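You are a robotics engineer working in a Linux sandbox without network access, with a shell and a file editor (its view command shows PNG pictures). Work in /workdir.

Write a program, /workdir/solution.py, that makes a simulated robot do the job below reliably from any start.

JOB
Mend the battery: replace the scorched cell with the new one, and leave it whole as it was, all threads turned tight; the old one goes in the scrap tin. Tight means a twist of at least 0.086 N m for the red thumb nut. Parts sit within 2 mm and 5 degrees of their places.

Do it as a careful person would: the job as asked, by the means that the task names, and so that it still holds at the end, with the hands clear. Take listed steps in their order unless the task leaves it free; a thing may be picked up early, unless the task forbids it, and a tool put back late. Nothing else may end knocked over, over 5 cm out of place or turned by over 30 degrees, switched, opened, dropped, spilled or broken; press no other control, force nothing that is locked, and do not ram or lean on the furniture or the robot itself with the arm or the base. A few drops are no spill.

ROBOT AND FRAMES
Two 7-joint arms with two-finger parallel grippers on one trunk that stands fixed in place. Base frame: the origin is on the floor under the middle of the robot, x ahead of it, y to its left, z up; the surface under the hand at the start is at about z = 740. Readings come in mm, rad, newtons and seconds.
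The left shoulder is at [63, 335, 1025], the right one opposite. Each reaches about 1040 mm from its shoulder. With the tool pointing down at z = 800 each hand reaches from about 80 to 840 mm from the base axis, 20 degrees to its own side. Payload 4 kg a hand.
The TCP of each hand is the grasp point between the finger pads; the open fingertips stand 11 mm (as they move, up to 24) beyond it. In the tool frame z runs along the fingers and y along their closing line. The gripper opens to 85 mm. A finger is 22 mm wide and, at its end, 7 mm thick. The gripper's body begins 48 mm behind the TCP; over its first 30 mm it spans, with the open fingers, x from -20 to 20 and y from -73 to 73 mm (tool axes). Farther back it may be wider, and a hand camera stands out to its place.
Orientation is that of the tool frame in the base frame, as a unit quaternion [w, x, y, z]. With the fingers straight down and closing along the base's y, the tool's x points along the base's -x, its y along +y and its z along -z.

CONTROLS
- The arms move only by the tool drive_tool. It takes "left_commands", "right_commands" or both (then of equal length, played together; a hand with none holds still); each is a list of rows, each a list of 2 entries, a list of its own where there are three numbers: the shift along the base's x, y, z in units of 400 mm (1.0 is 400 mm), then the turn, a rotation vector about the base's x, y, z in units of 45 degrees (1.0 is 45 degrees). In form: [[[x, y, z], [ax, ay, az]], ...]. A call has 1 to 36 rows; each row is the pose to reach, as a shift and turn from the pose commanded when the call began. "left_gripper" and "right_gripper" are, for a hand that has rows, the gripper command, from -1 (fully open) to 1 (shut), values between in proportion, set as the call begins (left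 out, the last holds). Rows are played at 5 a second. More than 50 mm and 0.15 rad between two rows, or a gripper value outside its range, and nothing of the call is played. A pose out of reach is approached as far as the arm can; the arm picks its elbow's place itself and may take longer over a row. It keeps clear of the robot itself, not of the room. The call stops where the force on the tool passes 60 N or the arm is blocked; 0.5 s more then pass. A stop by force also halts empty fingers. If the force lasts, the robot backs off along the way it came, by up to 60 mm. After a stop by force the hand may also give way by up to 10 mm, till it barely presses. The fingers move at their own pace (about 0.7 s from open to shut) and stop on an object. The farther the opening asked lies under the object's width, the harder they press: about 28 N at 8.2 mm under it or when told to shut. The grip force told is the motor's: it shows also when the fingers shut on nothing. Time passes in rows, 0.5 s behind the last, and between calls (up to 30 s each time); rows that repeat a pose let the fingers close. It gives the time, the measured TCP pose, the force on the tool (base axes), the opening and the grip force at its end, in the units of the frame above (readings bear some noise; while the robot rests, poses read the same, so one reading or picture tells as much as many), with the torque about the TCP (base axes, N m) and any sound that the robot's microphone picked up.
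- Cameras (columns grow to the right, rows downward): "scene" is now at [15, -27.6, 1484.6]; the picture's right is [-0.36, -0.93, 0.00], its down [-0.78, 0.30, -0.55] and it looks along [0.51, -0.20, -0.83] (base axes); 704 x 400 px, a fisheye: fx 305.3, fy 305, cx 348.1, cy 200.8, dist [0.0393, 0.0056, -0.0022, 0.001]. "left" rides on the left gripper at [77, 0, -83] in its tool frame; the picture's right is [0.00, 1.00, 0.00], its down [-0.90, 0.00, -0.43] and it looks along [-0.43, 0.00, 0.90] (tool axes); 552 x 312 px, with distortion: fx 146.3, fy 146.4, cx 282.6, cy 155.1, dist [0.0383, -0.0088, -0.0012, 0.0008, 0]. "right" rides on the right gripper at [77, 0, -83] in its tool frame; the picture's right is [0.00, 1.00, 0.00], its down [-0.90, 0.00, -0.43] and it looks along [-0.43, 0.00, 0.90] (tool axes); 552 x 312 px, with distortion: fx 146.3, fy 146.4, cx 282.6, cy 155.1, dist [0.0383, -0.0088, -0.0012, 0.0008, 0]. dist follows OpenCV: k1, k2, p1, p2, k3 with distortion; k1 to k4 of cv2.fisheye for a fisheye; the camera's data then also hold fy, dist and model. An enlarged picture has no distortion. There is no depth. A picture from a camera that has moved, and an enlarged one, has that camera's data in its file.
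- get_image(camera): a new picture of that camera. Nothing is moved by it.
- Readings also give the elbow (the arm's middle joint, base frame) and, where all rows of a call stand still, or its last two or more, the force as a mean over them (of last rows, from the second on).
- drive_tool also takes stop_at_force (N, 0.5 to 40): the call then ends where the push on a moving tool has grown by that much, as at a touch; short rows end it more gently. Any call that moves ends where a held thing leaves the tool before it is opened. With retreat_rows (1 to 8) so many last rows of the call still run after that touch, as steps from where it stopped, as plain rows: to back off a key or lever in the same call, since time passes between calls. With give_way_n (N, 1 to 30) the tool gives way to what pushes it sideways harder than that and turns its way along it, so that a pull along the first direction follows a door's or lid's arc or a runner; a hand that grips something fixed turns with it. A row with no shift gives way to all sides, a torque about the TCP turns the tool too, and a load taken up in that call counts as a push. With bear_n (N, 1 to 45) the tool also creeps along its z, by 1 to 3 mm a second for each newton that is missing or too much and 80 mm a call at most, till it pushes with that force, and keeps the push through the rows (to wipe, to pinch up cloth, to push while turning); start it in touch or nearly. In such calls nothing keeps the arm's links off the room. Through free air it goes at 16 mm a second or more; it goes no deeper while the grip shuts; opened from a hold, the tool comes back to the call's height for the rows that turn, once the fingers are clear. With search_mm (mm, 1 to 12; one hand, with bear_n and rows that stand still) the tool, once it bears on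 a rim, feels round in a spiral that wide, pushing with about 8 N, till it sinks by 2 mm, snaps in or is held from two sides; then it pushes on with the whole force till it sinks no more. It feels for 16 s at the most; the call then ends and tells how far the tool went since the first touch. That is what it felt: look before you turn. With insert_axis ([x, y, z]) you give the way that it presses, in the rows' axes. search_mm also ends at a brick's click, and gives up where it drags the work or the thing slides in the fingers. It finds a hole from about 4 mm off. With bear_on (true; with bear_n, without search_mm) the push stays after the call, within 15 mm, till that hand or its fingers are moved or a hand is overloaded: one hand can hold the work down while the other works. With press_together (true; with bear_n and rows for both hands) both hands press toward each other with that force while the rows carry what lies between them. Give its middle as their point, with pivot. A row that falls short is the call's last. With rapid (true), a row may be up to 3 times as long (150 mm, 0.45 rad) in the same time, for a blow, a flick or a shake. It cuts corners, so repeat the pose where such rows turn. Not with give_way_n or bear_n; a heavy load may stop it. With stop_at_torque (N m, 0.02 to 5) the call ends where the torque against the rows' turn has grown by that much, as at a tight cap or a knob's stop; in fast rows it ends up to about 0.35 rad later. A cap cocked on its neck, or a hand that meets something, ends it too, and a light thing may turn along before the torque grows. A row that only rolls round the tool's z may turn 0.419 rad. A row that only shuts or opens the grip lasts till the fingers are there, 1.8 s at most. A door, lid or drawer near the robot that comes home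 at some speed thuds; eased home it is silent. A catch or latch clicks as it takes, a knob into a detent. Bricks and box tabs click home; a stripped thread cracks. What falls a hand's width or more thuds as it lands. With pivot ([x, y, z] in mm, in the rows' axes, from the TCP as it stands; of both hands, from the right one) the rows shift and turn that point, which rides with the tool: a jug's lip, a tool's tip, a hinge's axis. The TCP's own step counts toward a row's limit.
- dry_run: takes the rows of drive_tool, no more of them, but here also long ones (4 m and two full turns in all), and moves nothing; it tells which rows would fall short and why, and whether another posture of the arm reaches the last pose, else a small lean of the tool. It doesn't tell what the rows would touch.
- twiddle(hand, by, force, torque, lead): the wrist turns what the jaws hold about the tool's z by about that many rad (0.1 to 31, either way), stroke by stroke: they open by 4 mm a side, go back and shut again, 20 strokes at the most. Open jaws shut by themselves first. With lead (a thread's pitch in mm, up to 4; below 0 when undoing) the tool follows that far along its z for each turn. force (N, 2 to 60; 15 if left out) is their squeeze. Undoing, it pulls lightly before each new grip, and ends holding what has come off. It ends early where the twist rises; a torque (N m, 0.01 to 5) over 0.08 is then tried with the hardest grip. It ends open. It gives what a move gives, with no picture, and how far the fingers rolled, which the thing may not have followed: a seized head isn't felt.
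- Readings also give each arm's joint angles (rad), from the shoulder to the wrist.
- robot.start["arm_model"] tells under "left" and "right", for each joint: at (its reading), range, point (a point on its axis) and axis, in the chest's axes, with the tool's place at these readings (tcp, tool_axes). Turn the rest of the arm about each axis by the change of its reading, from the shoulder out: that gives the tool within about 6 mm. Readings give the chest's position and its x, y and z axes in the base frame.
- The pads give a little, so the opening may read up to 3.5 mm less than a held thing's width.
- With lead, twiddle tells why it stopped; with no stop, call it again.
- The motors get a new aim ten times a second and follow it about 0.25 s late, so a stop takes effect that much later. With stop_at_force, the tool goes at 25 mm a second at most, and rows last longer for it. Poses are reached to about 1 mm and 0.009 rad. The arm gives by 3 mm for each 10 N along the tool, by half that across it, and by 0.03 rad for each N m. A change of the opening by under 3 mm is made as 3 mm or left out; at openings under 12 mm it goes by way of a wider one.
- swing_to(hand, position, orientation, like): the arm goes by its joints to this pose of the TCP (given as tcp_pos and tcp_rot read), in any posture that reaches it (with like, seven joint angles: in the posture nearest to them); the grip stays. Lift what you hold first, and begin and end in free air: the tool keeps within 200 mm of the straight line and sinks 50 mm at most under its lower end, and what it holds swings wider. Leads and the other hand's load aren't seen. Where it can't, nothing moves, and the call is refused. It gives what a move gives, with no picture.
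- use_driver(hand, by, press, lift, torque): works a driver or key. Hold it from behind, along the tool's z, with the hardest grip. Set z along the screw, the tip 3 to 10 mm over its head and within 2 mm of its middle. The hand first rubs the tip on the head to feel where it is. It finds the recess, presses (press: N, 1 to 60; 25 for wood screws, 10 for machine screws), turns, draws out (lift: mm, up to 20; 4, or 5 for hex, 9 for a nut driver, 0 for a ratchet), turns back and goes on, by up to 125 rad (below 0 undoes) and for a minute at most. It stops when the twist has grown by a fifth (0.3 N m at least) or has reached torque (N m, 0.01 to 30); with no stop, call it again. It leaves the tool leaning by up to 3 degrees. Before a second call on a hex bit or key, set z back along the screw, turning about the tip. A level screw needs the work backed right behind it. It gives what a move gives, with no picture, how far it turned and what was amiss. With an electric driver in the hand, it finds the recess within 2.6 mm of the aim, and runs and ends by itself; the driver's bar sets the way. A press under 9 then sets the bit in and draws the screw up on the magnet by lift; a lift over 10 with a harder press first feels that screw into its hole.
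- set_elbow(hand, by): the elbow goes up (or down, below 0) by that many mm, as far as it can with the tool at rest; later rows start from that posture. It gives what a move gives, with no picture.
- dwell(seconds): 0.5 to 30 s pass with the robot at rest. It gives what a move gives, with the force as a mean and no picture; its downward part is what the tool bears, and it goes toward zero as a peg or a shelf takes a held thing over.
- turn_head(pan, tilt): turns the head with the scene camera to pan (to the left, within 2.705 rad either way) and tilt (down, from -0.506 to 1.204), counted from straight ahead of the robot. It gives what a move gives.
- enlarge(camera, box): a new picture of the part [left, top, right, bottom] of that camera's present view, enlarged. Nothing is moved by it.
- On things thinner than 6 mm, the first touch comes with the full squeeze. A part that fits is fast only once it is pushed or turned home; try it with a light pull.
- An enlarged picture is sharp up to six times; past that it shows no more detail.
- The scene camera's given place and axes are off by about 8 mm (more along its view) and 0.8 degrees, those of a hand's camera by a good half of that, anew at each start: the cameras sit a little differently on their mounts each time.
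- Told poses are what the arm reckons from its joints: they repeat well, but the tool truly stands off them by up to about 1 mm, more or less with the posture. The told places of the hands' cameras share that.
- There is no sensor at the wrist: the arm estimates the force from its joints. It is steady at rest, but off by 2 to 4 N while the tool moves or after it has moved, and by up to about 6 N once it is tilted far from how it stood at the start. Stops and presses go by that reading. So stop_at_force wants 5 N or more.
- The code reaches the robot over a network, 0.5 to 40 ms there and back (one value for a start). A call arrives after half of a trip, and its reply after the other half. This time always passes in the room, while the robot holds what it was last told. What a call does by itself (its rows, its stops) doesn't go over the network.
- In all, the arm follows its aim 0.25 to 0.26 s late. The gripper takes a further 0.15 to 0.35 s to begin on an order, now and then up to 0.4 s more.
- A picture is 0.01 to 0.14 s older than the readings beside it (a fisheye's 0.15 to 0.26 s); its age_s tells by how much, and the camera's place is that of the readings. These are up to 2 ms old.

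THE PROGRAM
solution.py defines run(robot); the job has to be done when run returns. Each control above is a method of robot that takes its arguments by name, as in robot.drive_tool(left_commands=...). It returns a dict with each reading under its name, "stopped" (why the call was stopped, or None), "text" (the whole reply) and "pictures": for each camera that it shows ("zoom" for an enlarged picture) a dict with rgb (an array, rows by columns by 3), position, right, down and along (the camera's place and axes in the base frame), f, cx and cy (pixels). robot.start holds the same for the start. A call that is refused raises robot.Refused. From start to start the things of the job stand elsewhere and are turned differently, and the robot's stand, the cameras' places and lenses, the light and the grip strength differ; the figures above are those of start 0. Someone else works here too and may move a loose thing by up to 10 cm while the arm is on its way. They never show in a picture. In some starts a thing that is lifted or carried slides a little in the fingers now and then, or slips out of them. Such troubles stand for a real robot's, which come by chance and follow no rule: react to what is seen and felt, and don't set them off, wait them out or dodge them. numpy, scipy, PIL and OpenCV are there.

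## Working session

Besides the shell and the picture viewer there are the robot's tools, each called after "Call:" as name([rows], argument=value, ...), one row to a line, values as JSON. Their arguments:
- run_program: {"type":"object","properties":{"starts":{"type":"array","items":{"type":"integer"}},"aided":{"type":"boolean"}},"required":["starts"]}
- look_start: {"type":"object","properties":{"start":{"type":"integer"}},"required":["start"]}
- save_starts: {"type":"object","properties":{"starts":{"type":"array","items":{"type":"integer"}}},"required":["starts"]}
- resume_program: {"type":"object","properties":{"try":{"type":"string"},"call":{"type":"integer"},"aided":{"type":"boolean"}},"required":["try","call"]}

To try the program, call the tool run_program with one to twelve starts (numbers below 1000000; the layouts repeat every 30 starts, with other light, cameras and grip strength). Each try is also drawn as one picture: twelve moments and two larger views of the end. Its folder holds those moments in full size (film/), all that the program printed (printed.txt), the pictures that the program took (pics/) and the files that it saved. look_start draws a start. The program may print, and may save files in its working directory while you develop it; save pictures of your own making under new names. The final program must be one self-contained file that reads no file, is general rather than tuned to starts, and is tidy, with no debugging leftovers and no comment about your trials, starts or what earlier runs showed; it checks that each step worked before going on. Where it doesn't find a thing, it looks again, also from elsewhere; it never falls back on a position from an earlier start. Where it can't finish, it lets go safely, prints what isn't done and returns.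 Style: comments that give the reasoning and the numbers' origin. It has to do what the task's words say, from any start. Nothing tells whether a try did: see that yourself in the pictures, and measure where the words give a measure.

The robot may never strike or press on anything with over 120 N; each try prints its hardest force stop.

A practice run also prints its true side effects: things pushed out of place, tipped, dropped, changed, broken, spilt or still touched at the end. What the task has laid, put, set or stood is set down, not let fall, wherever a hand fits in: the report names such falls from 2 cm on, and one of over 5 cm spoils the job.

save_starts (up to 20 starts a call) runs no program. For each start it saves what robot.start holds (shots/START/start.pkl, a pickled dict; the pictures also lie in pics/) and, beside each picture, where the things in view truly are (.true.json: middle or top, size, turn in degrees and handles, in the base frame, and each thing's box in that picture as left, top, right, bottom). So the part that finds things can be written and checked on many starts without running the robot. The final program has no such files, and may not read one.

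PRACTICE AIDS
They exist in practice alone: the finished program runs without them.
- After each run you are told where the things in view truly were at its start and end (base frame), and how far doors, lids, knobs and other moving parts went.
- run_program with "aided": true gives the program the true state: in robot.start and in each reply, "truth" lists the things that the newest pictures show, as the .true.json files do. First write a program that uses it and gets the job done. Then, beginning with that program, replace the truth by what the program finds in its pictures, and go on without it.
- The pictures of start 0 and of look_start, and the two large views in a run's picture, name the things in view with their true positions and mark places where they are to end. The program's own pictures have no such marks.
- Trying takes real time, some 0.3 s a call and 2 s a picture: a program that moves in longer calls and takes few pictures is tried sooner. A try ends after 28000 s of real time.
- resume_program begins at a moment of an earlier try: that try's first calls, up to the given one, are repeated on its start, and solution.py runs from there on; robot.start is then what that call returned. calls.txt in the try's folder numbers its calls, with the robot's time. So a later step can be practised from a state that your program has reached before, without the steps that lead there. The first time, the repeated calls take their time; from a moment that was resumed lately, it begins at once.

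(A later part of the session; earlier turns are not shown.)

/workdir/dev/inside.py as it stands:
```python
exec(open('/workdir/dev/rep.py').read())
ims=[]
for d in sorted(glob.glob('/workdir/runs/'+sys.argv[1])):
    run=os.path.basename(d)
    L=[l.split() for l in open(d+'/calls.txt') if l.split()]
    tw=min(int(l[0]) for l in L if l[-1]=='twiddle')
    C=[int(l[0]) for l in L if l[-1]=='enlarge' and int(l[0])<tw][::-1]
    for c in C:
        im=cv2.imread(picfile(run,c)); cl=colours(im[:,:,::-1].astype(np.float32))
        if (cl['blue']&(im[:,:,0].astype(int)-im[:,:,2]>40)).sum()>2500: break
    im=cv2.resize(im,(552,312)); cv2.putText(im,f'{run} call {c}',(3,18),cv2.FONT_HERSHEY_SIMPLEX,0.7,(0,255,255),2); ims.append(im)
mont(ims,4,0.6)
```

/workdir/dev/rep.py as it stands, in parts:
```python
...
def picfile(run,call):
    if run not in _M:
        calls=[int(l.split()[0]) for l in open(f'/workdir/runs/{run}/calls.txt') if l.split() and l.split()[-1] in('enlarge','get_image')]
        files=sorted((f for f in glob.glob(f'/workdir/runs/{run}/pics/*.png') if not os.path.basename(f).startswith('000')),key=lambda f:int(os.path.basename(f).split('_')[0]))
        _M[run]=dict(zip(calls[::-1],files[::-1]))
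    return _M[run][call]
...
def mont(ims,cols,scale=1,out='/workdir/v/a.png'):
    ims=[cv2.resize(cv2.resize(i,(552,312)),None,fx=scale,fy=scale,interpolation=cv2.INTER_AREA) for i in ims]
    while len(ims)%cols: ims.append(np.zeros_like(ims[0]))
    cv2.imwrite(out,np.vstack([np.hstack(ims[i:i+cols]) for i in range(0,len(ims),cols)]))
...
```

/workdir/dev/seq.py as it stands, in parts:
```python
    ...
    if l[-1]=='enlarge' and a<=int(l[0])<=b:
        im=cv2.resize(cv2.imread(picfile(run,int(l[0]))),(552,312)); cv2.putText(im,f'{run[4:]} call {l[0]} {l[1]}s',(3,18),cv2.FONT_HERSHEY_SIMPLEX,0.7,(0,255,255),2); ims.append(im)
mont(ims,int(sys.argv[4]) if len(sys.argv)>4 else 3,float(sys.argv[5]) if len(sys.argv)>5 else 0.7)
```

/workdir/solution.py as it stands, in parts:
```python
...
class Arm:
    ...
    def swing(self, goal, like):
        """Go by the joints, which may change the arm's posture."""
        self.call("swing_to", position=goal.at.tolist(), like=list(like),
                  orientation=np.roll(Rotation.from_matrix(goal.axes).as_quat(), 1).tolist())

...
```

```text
truly, at the end (base frame, mm): battery case middle [399.0, -471.0, 772.0], turned -84.0 degrees; battery case lid middle [399.0, -471.0, 797.0], turned -84.0 degrees; cell middle [399.0, -471.0, 765.0], turned -84.0 degrees; red thumb nut middle [393.0, -409.0, 793.0], turned 70.0 degrees; red thumb nut middle [406.0, -532.0, 793.0], turned 58.0 degrees; scorched cell middle [516.0, -573.0, 763.0], turned 137.0 degrees; scrap tin top [516.0, -570.0, 754.0], turned -133.0 degrees; green kit board middle [464.0, -460.0, 748.0], turned -98.0 degrees; scrap tin middle [516.0, -570.0, 761.0], turned -133.0 degrees; mailer front wall middle [337.0, 50.0, 741.0], turned to 0.0 degrees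 (shut 90.0, open 0.0); mailer middle [425.0, 50.0, 741.0], turned -90.0 degrees; mailer left front ear middle [338.0, 160.0, 741.0], turned to -0.0 degrees (shut 90.0, open 0.0); mailer left outer wall middle [425.0, 170.0, 741.0], turned to -0.0 degrees (shut 90.0, open 0.0); mailer left wall top middle [425.0, 205.0, 741.0], turned to 0.0 degrees (shut 90.0, open 0.0); label middle [525.0, -190.0, 816.0], turned -90.0 degrees; mailer back wall middle [513.0, 50.0, 741.0], turned to -0.0 degrees (shut 90.0, open 0.0)
truly, parts that move: mailer right back ear turns from 90 (shut) to 0 (open) degrees: 0 at the start, 0 to 0 on the way, 0 at the end; mailer right lid wing turns from 90 (shut) to 0 (open) degrees: 0 at the start, 0 to 0 on the way, 0 at the end; mailer right outer wall turns from 90 (shut) to 0 (open) degrees: -0 at the start, -0 to -0 on the way, -0 at the end; mailer back wall turns from 90 (shut) to 0 (open) degrees: -0 at the start, -0 to -0 on the way, -0 at the end; mailer right wall top turns from 90 (shut) to 0 (open) degrees: 0 at the start, 0 to 0 on the way, 0 at the end; mailer lid turns from 90 (shut) to 0 (open) degrees: -0 at the start, -0 to -0 on the way, -0 at the end; mailer right inner wall turns from 90 (shut) to 0 (open) degrees: 0 at the start, 0 to 0 on the way, 0 at the end; mailer front wall turns from 90 (shut) to 0 (open) degrees: 0 at the start, 0 to 0 on the way, 0 at the end
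The battery is mended.

start 218: the program ran to its end; ended at 1179 s after 575 calls; force stops 0; side effects: none; picture: runs/051_start218/film.png
truly, at the start (base frame, mm): battery case middle [469.0, -516.0, 772.0], turned -81.0 degrees; battery case lid middle [469.0, -516.0, 797.0], turned -81.0 degrees; cell middle [670.0, -337.0, 759.0], turned 74.0 degrees; red thumb nut middle [459.0, -455.0, 793.0], turned -81.0 degrees; red thumb nut middle [478.0, -577.0, 793.0], turned -81.0 degrees; scrap tin top [642.0, -503.0, 754.0], turned -128.0 degrees; label middle [575.0, -240.0, 816.0], turned -90.0 degrees; mailer right back ear middle [562.0, -110.0, 741.0], turned to 0.0 degrees (shut 90.0, open 0.0); mailer right outer wall middle [475.0, -120.0, 741.0], turned to -0.0 degrees (shut 90.0, open 0.0); mailer back wall middle [563.0, 0.0, 741.0], turned to -0.0 degrees (shut 90.0, open 0.0); mailer right wall top middle [475.0, -155.0, 741.0], turned to 0.0 degrees (shut 90.0, open 0.0); mailer middle [475.0, 0.0, 741.0], turned -90.0 degrees; mailer right lid wing middle [650.0, -100.0, 741.0], turned to 0.0 degrees (shut 90.0, open 0.0); mailer right inner wall middle [475.0, -189.0, 741.0], turned to 0.0 degrees (shut 90.0, open 0.0); label feeder middle [636.0, -240.0, 777.0], turned -90.0 degrees; mailer lid middle [649.0, 0.0, 741.0], turned to -0.0 degrees (shut 90.0, open 0.0)
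truly, at the end (base frame, mm): battery case middle [469.0, -519.0, 772.0], turned -81.0 degrees; battery case lid middle [469.0, -520.0, 797.0], turned -81.0 degrees; cell middle [469.0, -519.0, 765.0], turned -82.0 degrees; red thumb nut middle [459.0, -458.0, 793.0], turned 70.0 degrees; red thumb nut middle [478.0, -581.0, 793.0], turned 58.0 degrees; scorched cell middle [630.0, -495.0, 763.0], turned -37.0 degrees; scrap tin top [642.0, -503.0, 754.0], turned -128.0 degrees; green kit board middle [521.0, -494.0, 748.0], turned -91.0 degrees; scrap tin middle [642.0, -503.0, 761.0], turned -128.0 degrees; mailer left front ear middle [388.0, 110.0, 741.0], turned to -0.0 degrees (shut 90.0, open 0.0); label middle [575.0, -240.0, 816.0], turned -90.0 degrees; mailer front wall middle [387.0, 0.0, 741.0], turned to 0.0 degrees (shut 90.0, open 0.0); mailer left outer wall middle [475.0, 120.0, 741.0], turned to -0.0 degrees (shut 90.0, open 0.0); mailer left wall top middle [475.0, 155.0, 741.0], turned to 0.0 degrees (shut 90.0, open 0.0); mailer left inner wall middle [475.0, 189.0, 741.0], turned to 0.0 degrees (shut 90.0, open 0.0); mailer middle [475.0, 0.0, 741.0], turned -90.0 degrees
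truly, parts that move: mailer right back ear turns from 90 (shut) to 0 (open) degrees: 0 at the start, 0 to 0 on the way, 0 at the end; mailer right outer wall turns from 90 (shut) to 0 (open) degrees: -0 at the start, -0 to -0 on the way, -0 at the end; mailer back wall turns from 90 (shut) to 0 (open) degrees: -0 at the start, -0 to -0 on the way, -0 at the end; mailer right wall top turns from 90 (shut) to 0 (open) degrees: 0 at the start, 0 to 0 on the way, 0 at the end; mailer right lid wing turns from 90 (shut) to 0 (open) degrees: 0 at the start, 0 to 0 on the way, 0 at the end; mailer right inner wall turns from 90 (shut) to 0 (open) degrees: 0 at the start, 0 to 0 on the way, 0 at the end; mailer lid turns from 90 (shut) to 0 (open) degrees: -0 at the start, -0 to -0 on the way, -0 at the end; mailer left front ear turns from 90 (shut) to 0 (open) degrees: -0 at the start, -0 to -0 on the way, -0 at the end
The battery is mended.

start 220: the program ran to its end; ended at 1151 s after 556 calls; force stops 0; side effects: none; picture: runs/051_start220/film.png
truly, at the start (base frame, mm): battery case middle [439.0, -497.0, 772.0], turned -66.0 degrees; battery case lid middle [439.0, -497.0, 797.0], turned -66.0 degrees; cell middle [539.0, -329.0, 759.0], turned 67.0 degrees; red thumb nut middle [413.0, -441.0, 793.0], turned -66.0 degrees; red thumb nut middle [464.0, -554.0, 793.0], turned -66.0 degrees; scrap tin top [598.0, -447.0, 754.0], turned -10.0 degrees; mailer right front ear middle [338.0, -60.0, 741.0], turned to -0.0 degrees (shut 90.0, open 0.0); mailer right outer wall middle [425.0, -70.0, 741.0], turned to -0.0 degrees (shut 90.0, open 0.0); green kit board middle [498.0, -467.0, 748.0], turned -92.0 degrees; mailer right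 wall top middle [425.0, -105.0, 741.0], turned to 0.0 degrees (shut 90.0, open 0.0); mailer front wall middle [337.0, 50.0, 741.0], turned to 0.0 degrees (shut 90.0, open 0.0); mailer middle [425.0, 50.0, 741.0], turned -90.0 degrees; label middle [525.0, -190.0, 816.0], turned -90.0 degrees; mailer right inner wall middle [425.0, -139.0, 741.0], turned to 0.0 degrees (shut 90.0, open 0.0); mailer right back ear middle [512.0, -60.0, 741.0], turned to 0.0 degrees (shut 90.0, open 0.0); mailer back wall middle [513.0, 50.0, 741.0], turned to -0.0 degrees (shut 90.0, open 0.0)
truly, at the end (base frame, mm): battery case middle [431.0, -498.0, 772.0], turned -69.0 degrees; battery case lid middle [431.0, -498.0, 797.0], turned -68.0 degrees; cell middle [431.0, -498.0, 765.0], turned -69.0 degrees; red thumb nut middle [409.0, -440.0, 793.0], turned 81.0 degrees; red thumb nut middle [454.0, -555.0, 793.0], turned 86.0 degrees; scorched cell middle [599.0, -449.0, 763.0], turned -100.0 degrees; scrap tin top [598.0, -447.0, 754.0], turned -10.0 degrees; green kit board middle [498.0, -467.0, 748.0], turned -92.0 degrees; scrap tin middle [598.0, -447.0, 761.0], turned -10.0 degrees; mailer front wall middle [337.0, 50.0, 741.0], turned to 0.0 degrees (shut 90.0, open 0.0); mailer left front ear middle [338.0, 160.0, 741.0], turned to -0.0 degrees (shut 90.0, open 0.0); mailer middle [425.0, 50.0, 741.0], turned -90.0 degrees; mailer left outer wall middle [425.0, 170.0, 741.0], turned to -0.0 degrees (shut 90.0, open 0.0); mailer left wall top middle [425.0, 205.0, 741.0], turned to 0.0 degrees (shut 90.0, open 0.0); label middle [525.0, -190.0, 816.0], turned -90.0 degrees; mailer back wall middle [513.0, 50.0, 741.0], turned to -0.0 degrees (shut 90.0, open 0.0)
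truly, parts that move: mailer right front ear turns from 90 (shut) to 0 (open) degrees: -0 at the start, -0 to -0 on the way, -0 at the end; mailer right outer wall turns from 90 (shut) to 0 (open) degrees: -0 at the start, -0 to -0 on the way, -0 at the end; mailer right wall top turns from 90 (shut) to 0 (open) degrees: 0 at the start, 0 to 0 on the way, 0 at the end; mailer front wall turns from 90 (shut) to 0 (open) degrees: 0 at the start, 0 to 0 on the way, 0 at the end; mailer right inner wall turns from 90 (shut) to 0 (open) degrees: 0 at the start, 0 to 0 on the way, 0 at the end; mailer right back ear turns from 90 (shut) to 0 (open) degrees: 0 at the start, 0 to 0 on the way, 0 at the end; mailer back wall turns from 90 (shut) to 0 (open) degrees: -0 at the start, -0 to -0 on the way, -0 at the end; mailer left front ear turns from 90 (shut) to 0 (open) degrees: -0 at the start, -0 to -0 on the way, -0 at the end
The battery is mended.
```

```bash
cd /workdir && python3 dev/inside.py '051_*' && cp v/a.png v/b.png && python3 - <<'EOF'
exec(open('/workdir/dev/rep.py').read())
for d in sorted(glob.glob('runs/051_*')):
    L=[l.split() for l in open(d+'/calls.txt') if l.split()]
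    T=[(int(l[0]),float(l[1])-float(p[1])) for p,l in zip(L,L[1:]) if l[-1]=='twiddle']
    groups=[[T[0]]]
    for a,b in zip(T,T[1:]):
        if b[0]-a[0]>8: groups.append([])
        groups[-1].append(b)
    print(os.path.basename(d), ' | '.join('%d: '%len(g)+' '.join('%.1f'%t for _,t in g[-3:]) for g in groups), 'first twiddle', T[0][0], [int(l[0]) for l in L if l[-1]=='swing_to'])
ims=[]
for run,a,b in (('051_start198',372,398),('051_start202',278,335)):
    L=[l.split() for l in open(f'runs/{run}/calls.txt') if l.split()]
    for l in L:
        if l[-1]=='enlarge' and a<=int(l[0])<=b:
            im=cv2.resize(cv2.imread(picfile(run,int(l[0]))),(552,312)); cv2.putText(im,f'{run[4:]} call {l[0]}',(3,22),cv2.FONT_HERSHEY_SIMPLEX,0.9,(0,255,255),2); ims.append(im)
mont(ims,5,0.47)
EOF
cmp solution.py runs/051_start220/solution.py && echo "solution.py is the tried version"
```

```text
051_start197 13: 9.5 14.2 11.3 | 13: 9.5 14.5 11.5 first twiddle 446 [275, 291]
051_start198 13: 9.1 14.0 11.8 | 13: 9.2 13.7 11.2 first twiddle 441 [276, 292]
051_start199 13: 9.5 14.1 12.0 | 13: 9.4 14.4 12.4 first twiddle 423 [276, 291]
051_start200 13: 9.1 14.1 11.6 | 13: 9.2 14.1 12.6 first twiddle 464 [277, 292]
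051_start201 13: 9.2 13.8 11.5 | 13: 9.1 14.2 11.2 first twiddle 444 [276, 291]
051_start202 13: 9.2 14.1 11.4 | 13: 9.2 13.8 11.2 first twiddle 449 [277, 292]
051_start204 13: 9.5 14.4 11.3 | 13: 9.1 14.2 11.4 first twiddle 422 [275, 290]
051_start205 13: 9.1 13.8 11.4 | 13: 9.3 14.5 11.4 first twiddle 427 [278, 293]
051_start206 13: 9.4 14.2 11.4 | 13: 9.2 15.0 11.6 first twiddle 423 [275, 290]
051_start210 13: 9.5 14.2 11.5 | 13: 9.2 14.3 11.4 first twiddle 424 [275, 290]
051_start218 13: 9.1 14.1 11.4 | 13: 9.5 14.4 11.9 first twiddle 444 [275, 290]
051_start220 13: 9.5 14.2 11.4 | 13: 9.5 13.9 11.2 first twiddle 425 [276, 291]
solution.py is the tried version
```

View /workdir/v/b.png

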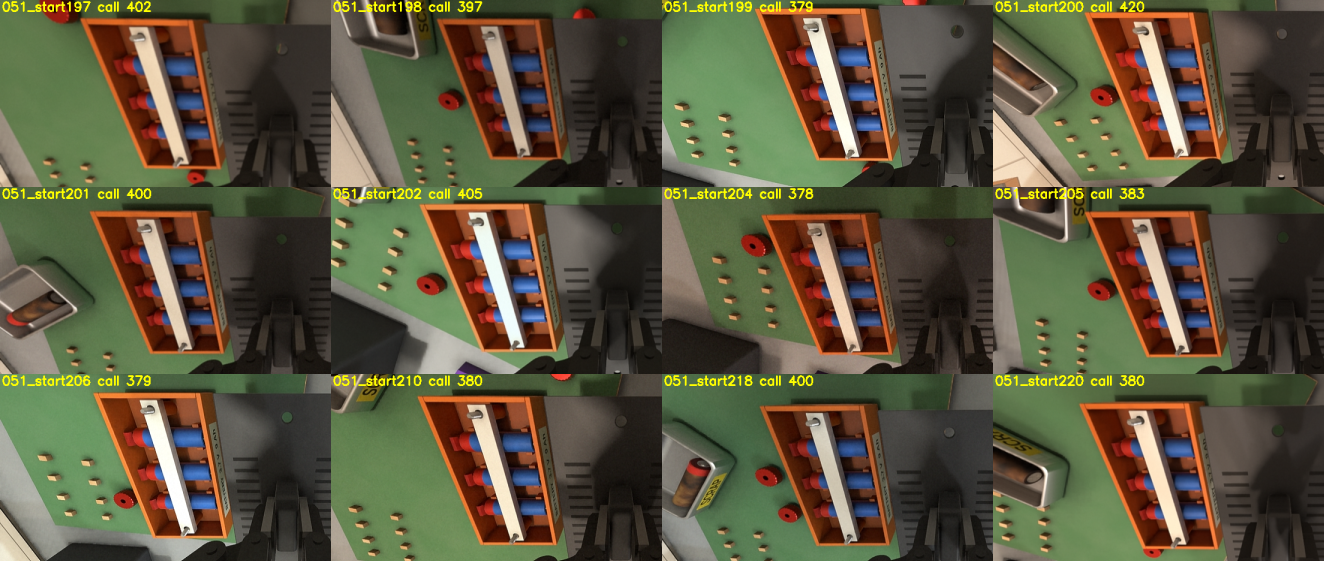

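View /workdir/v/a.png

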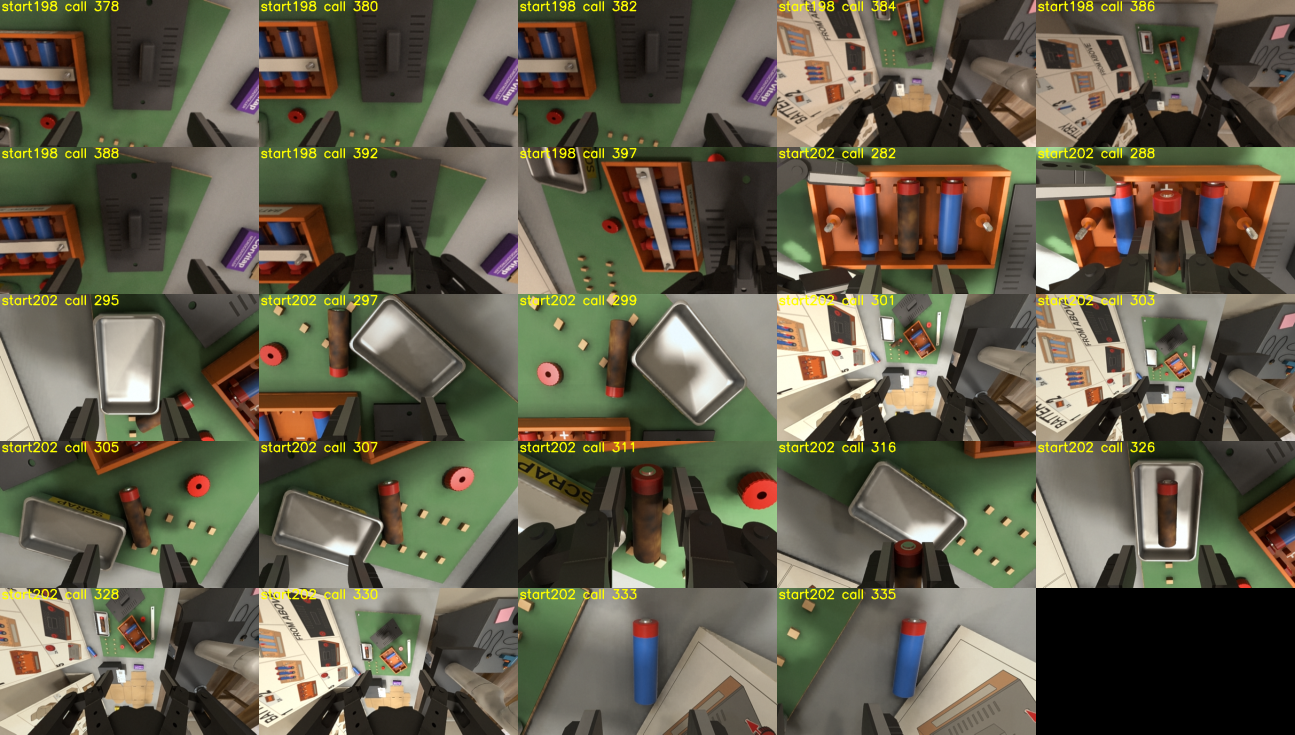

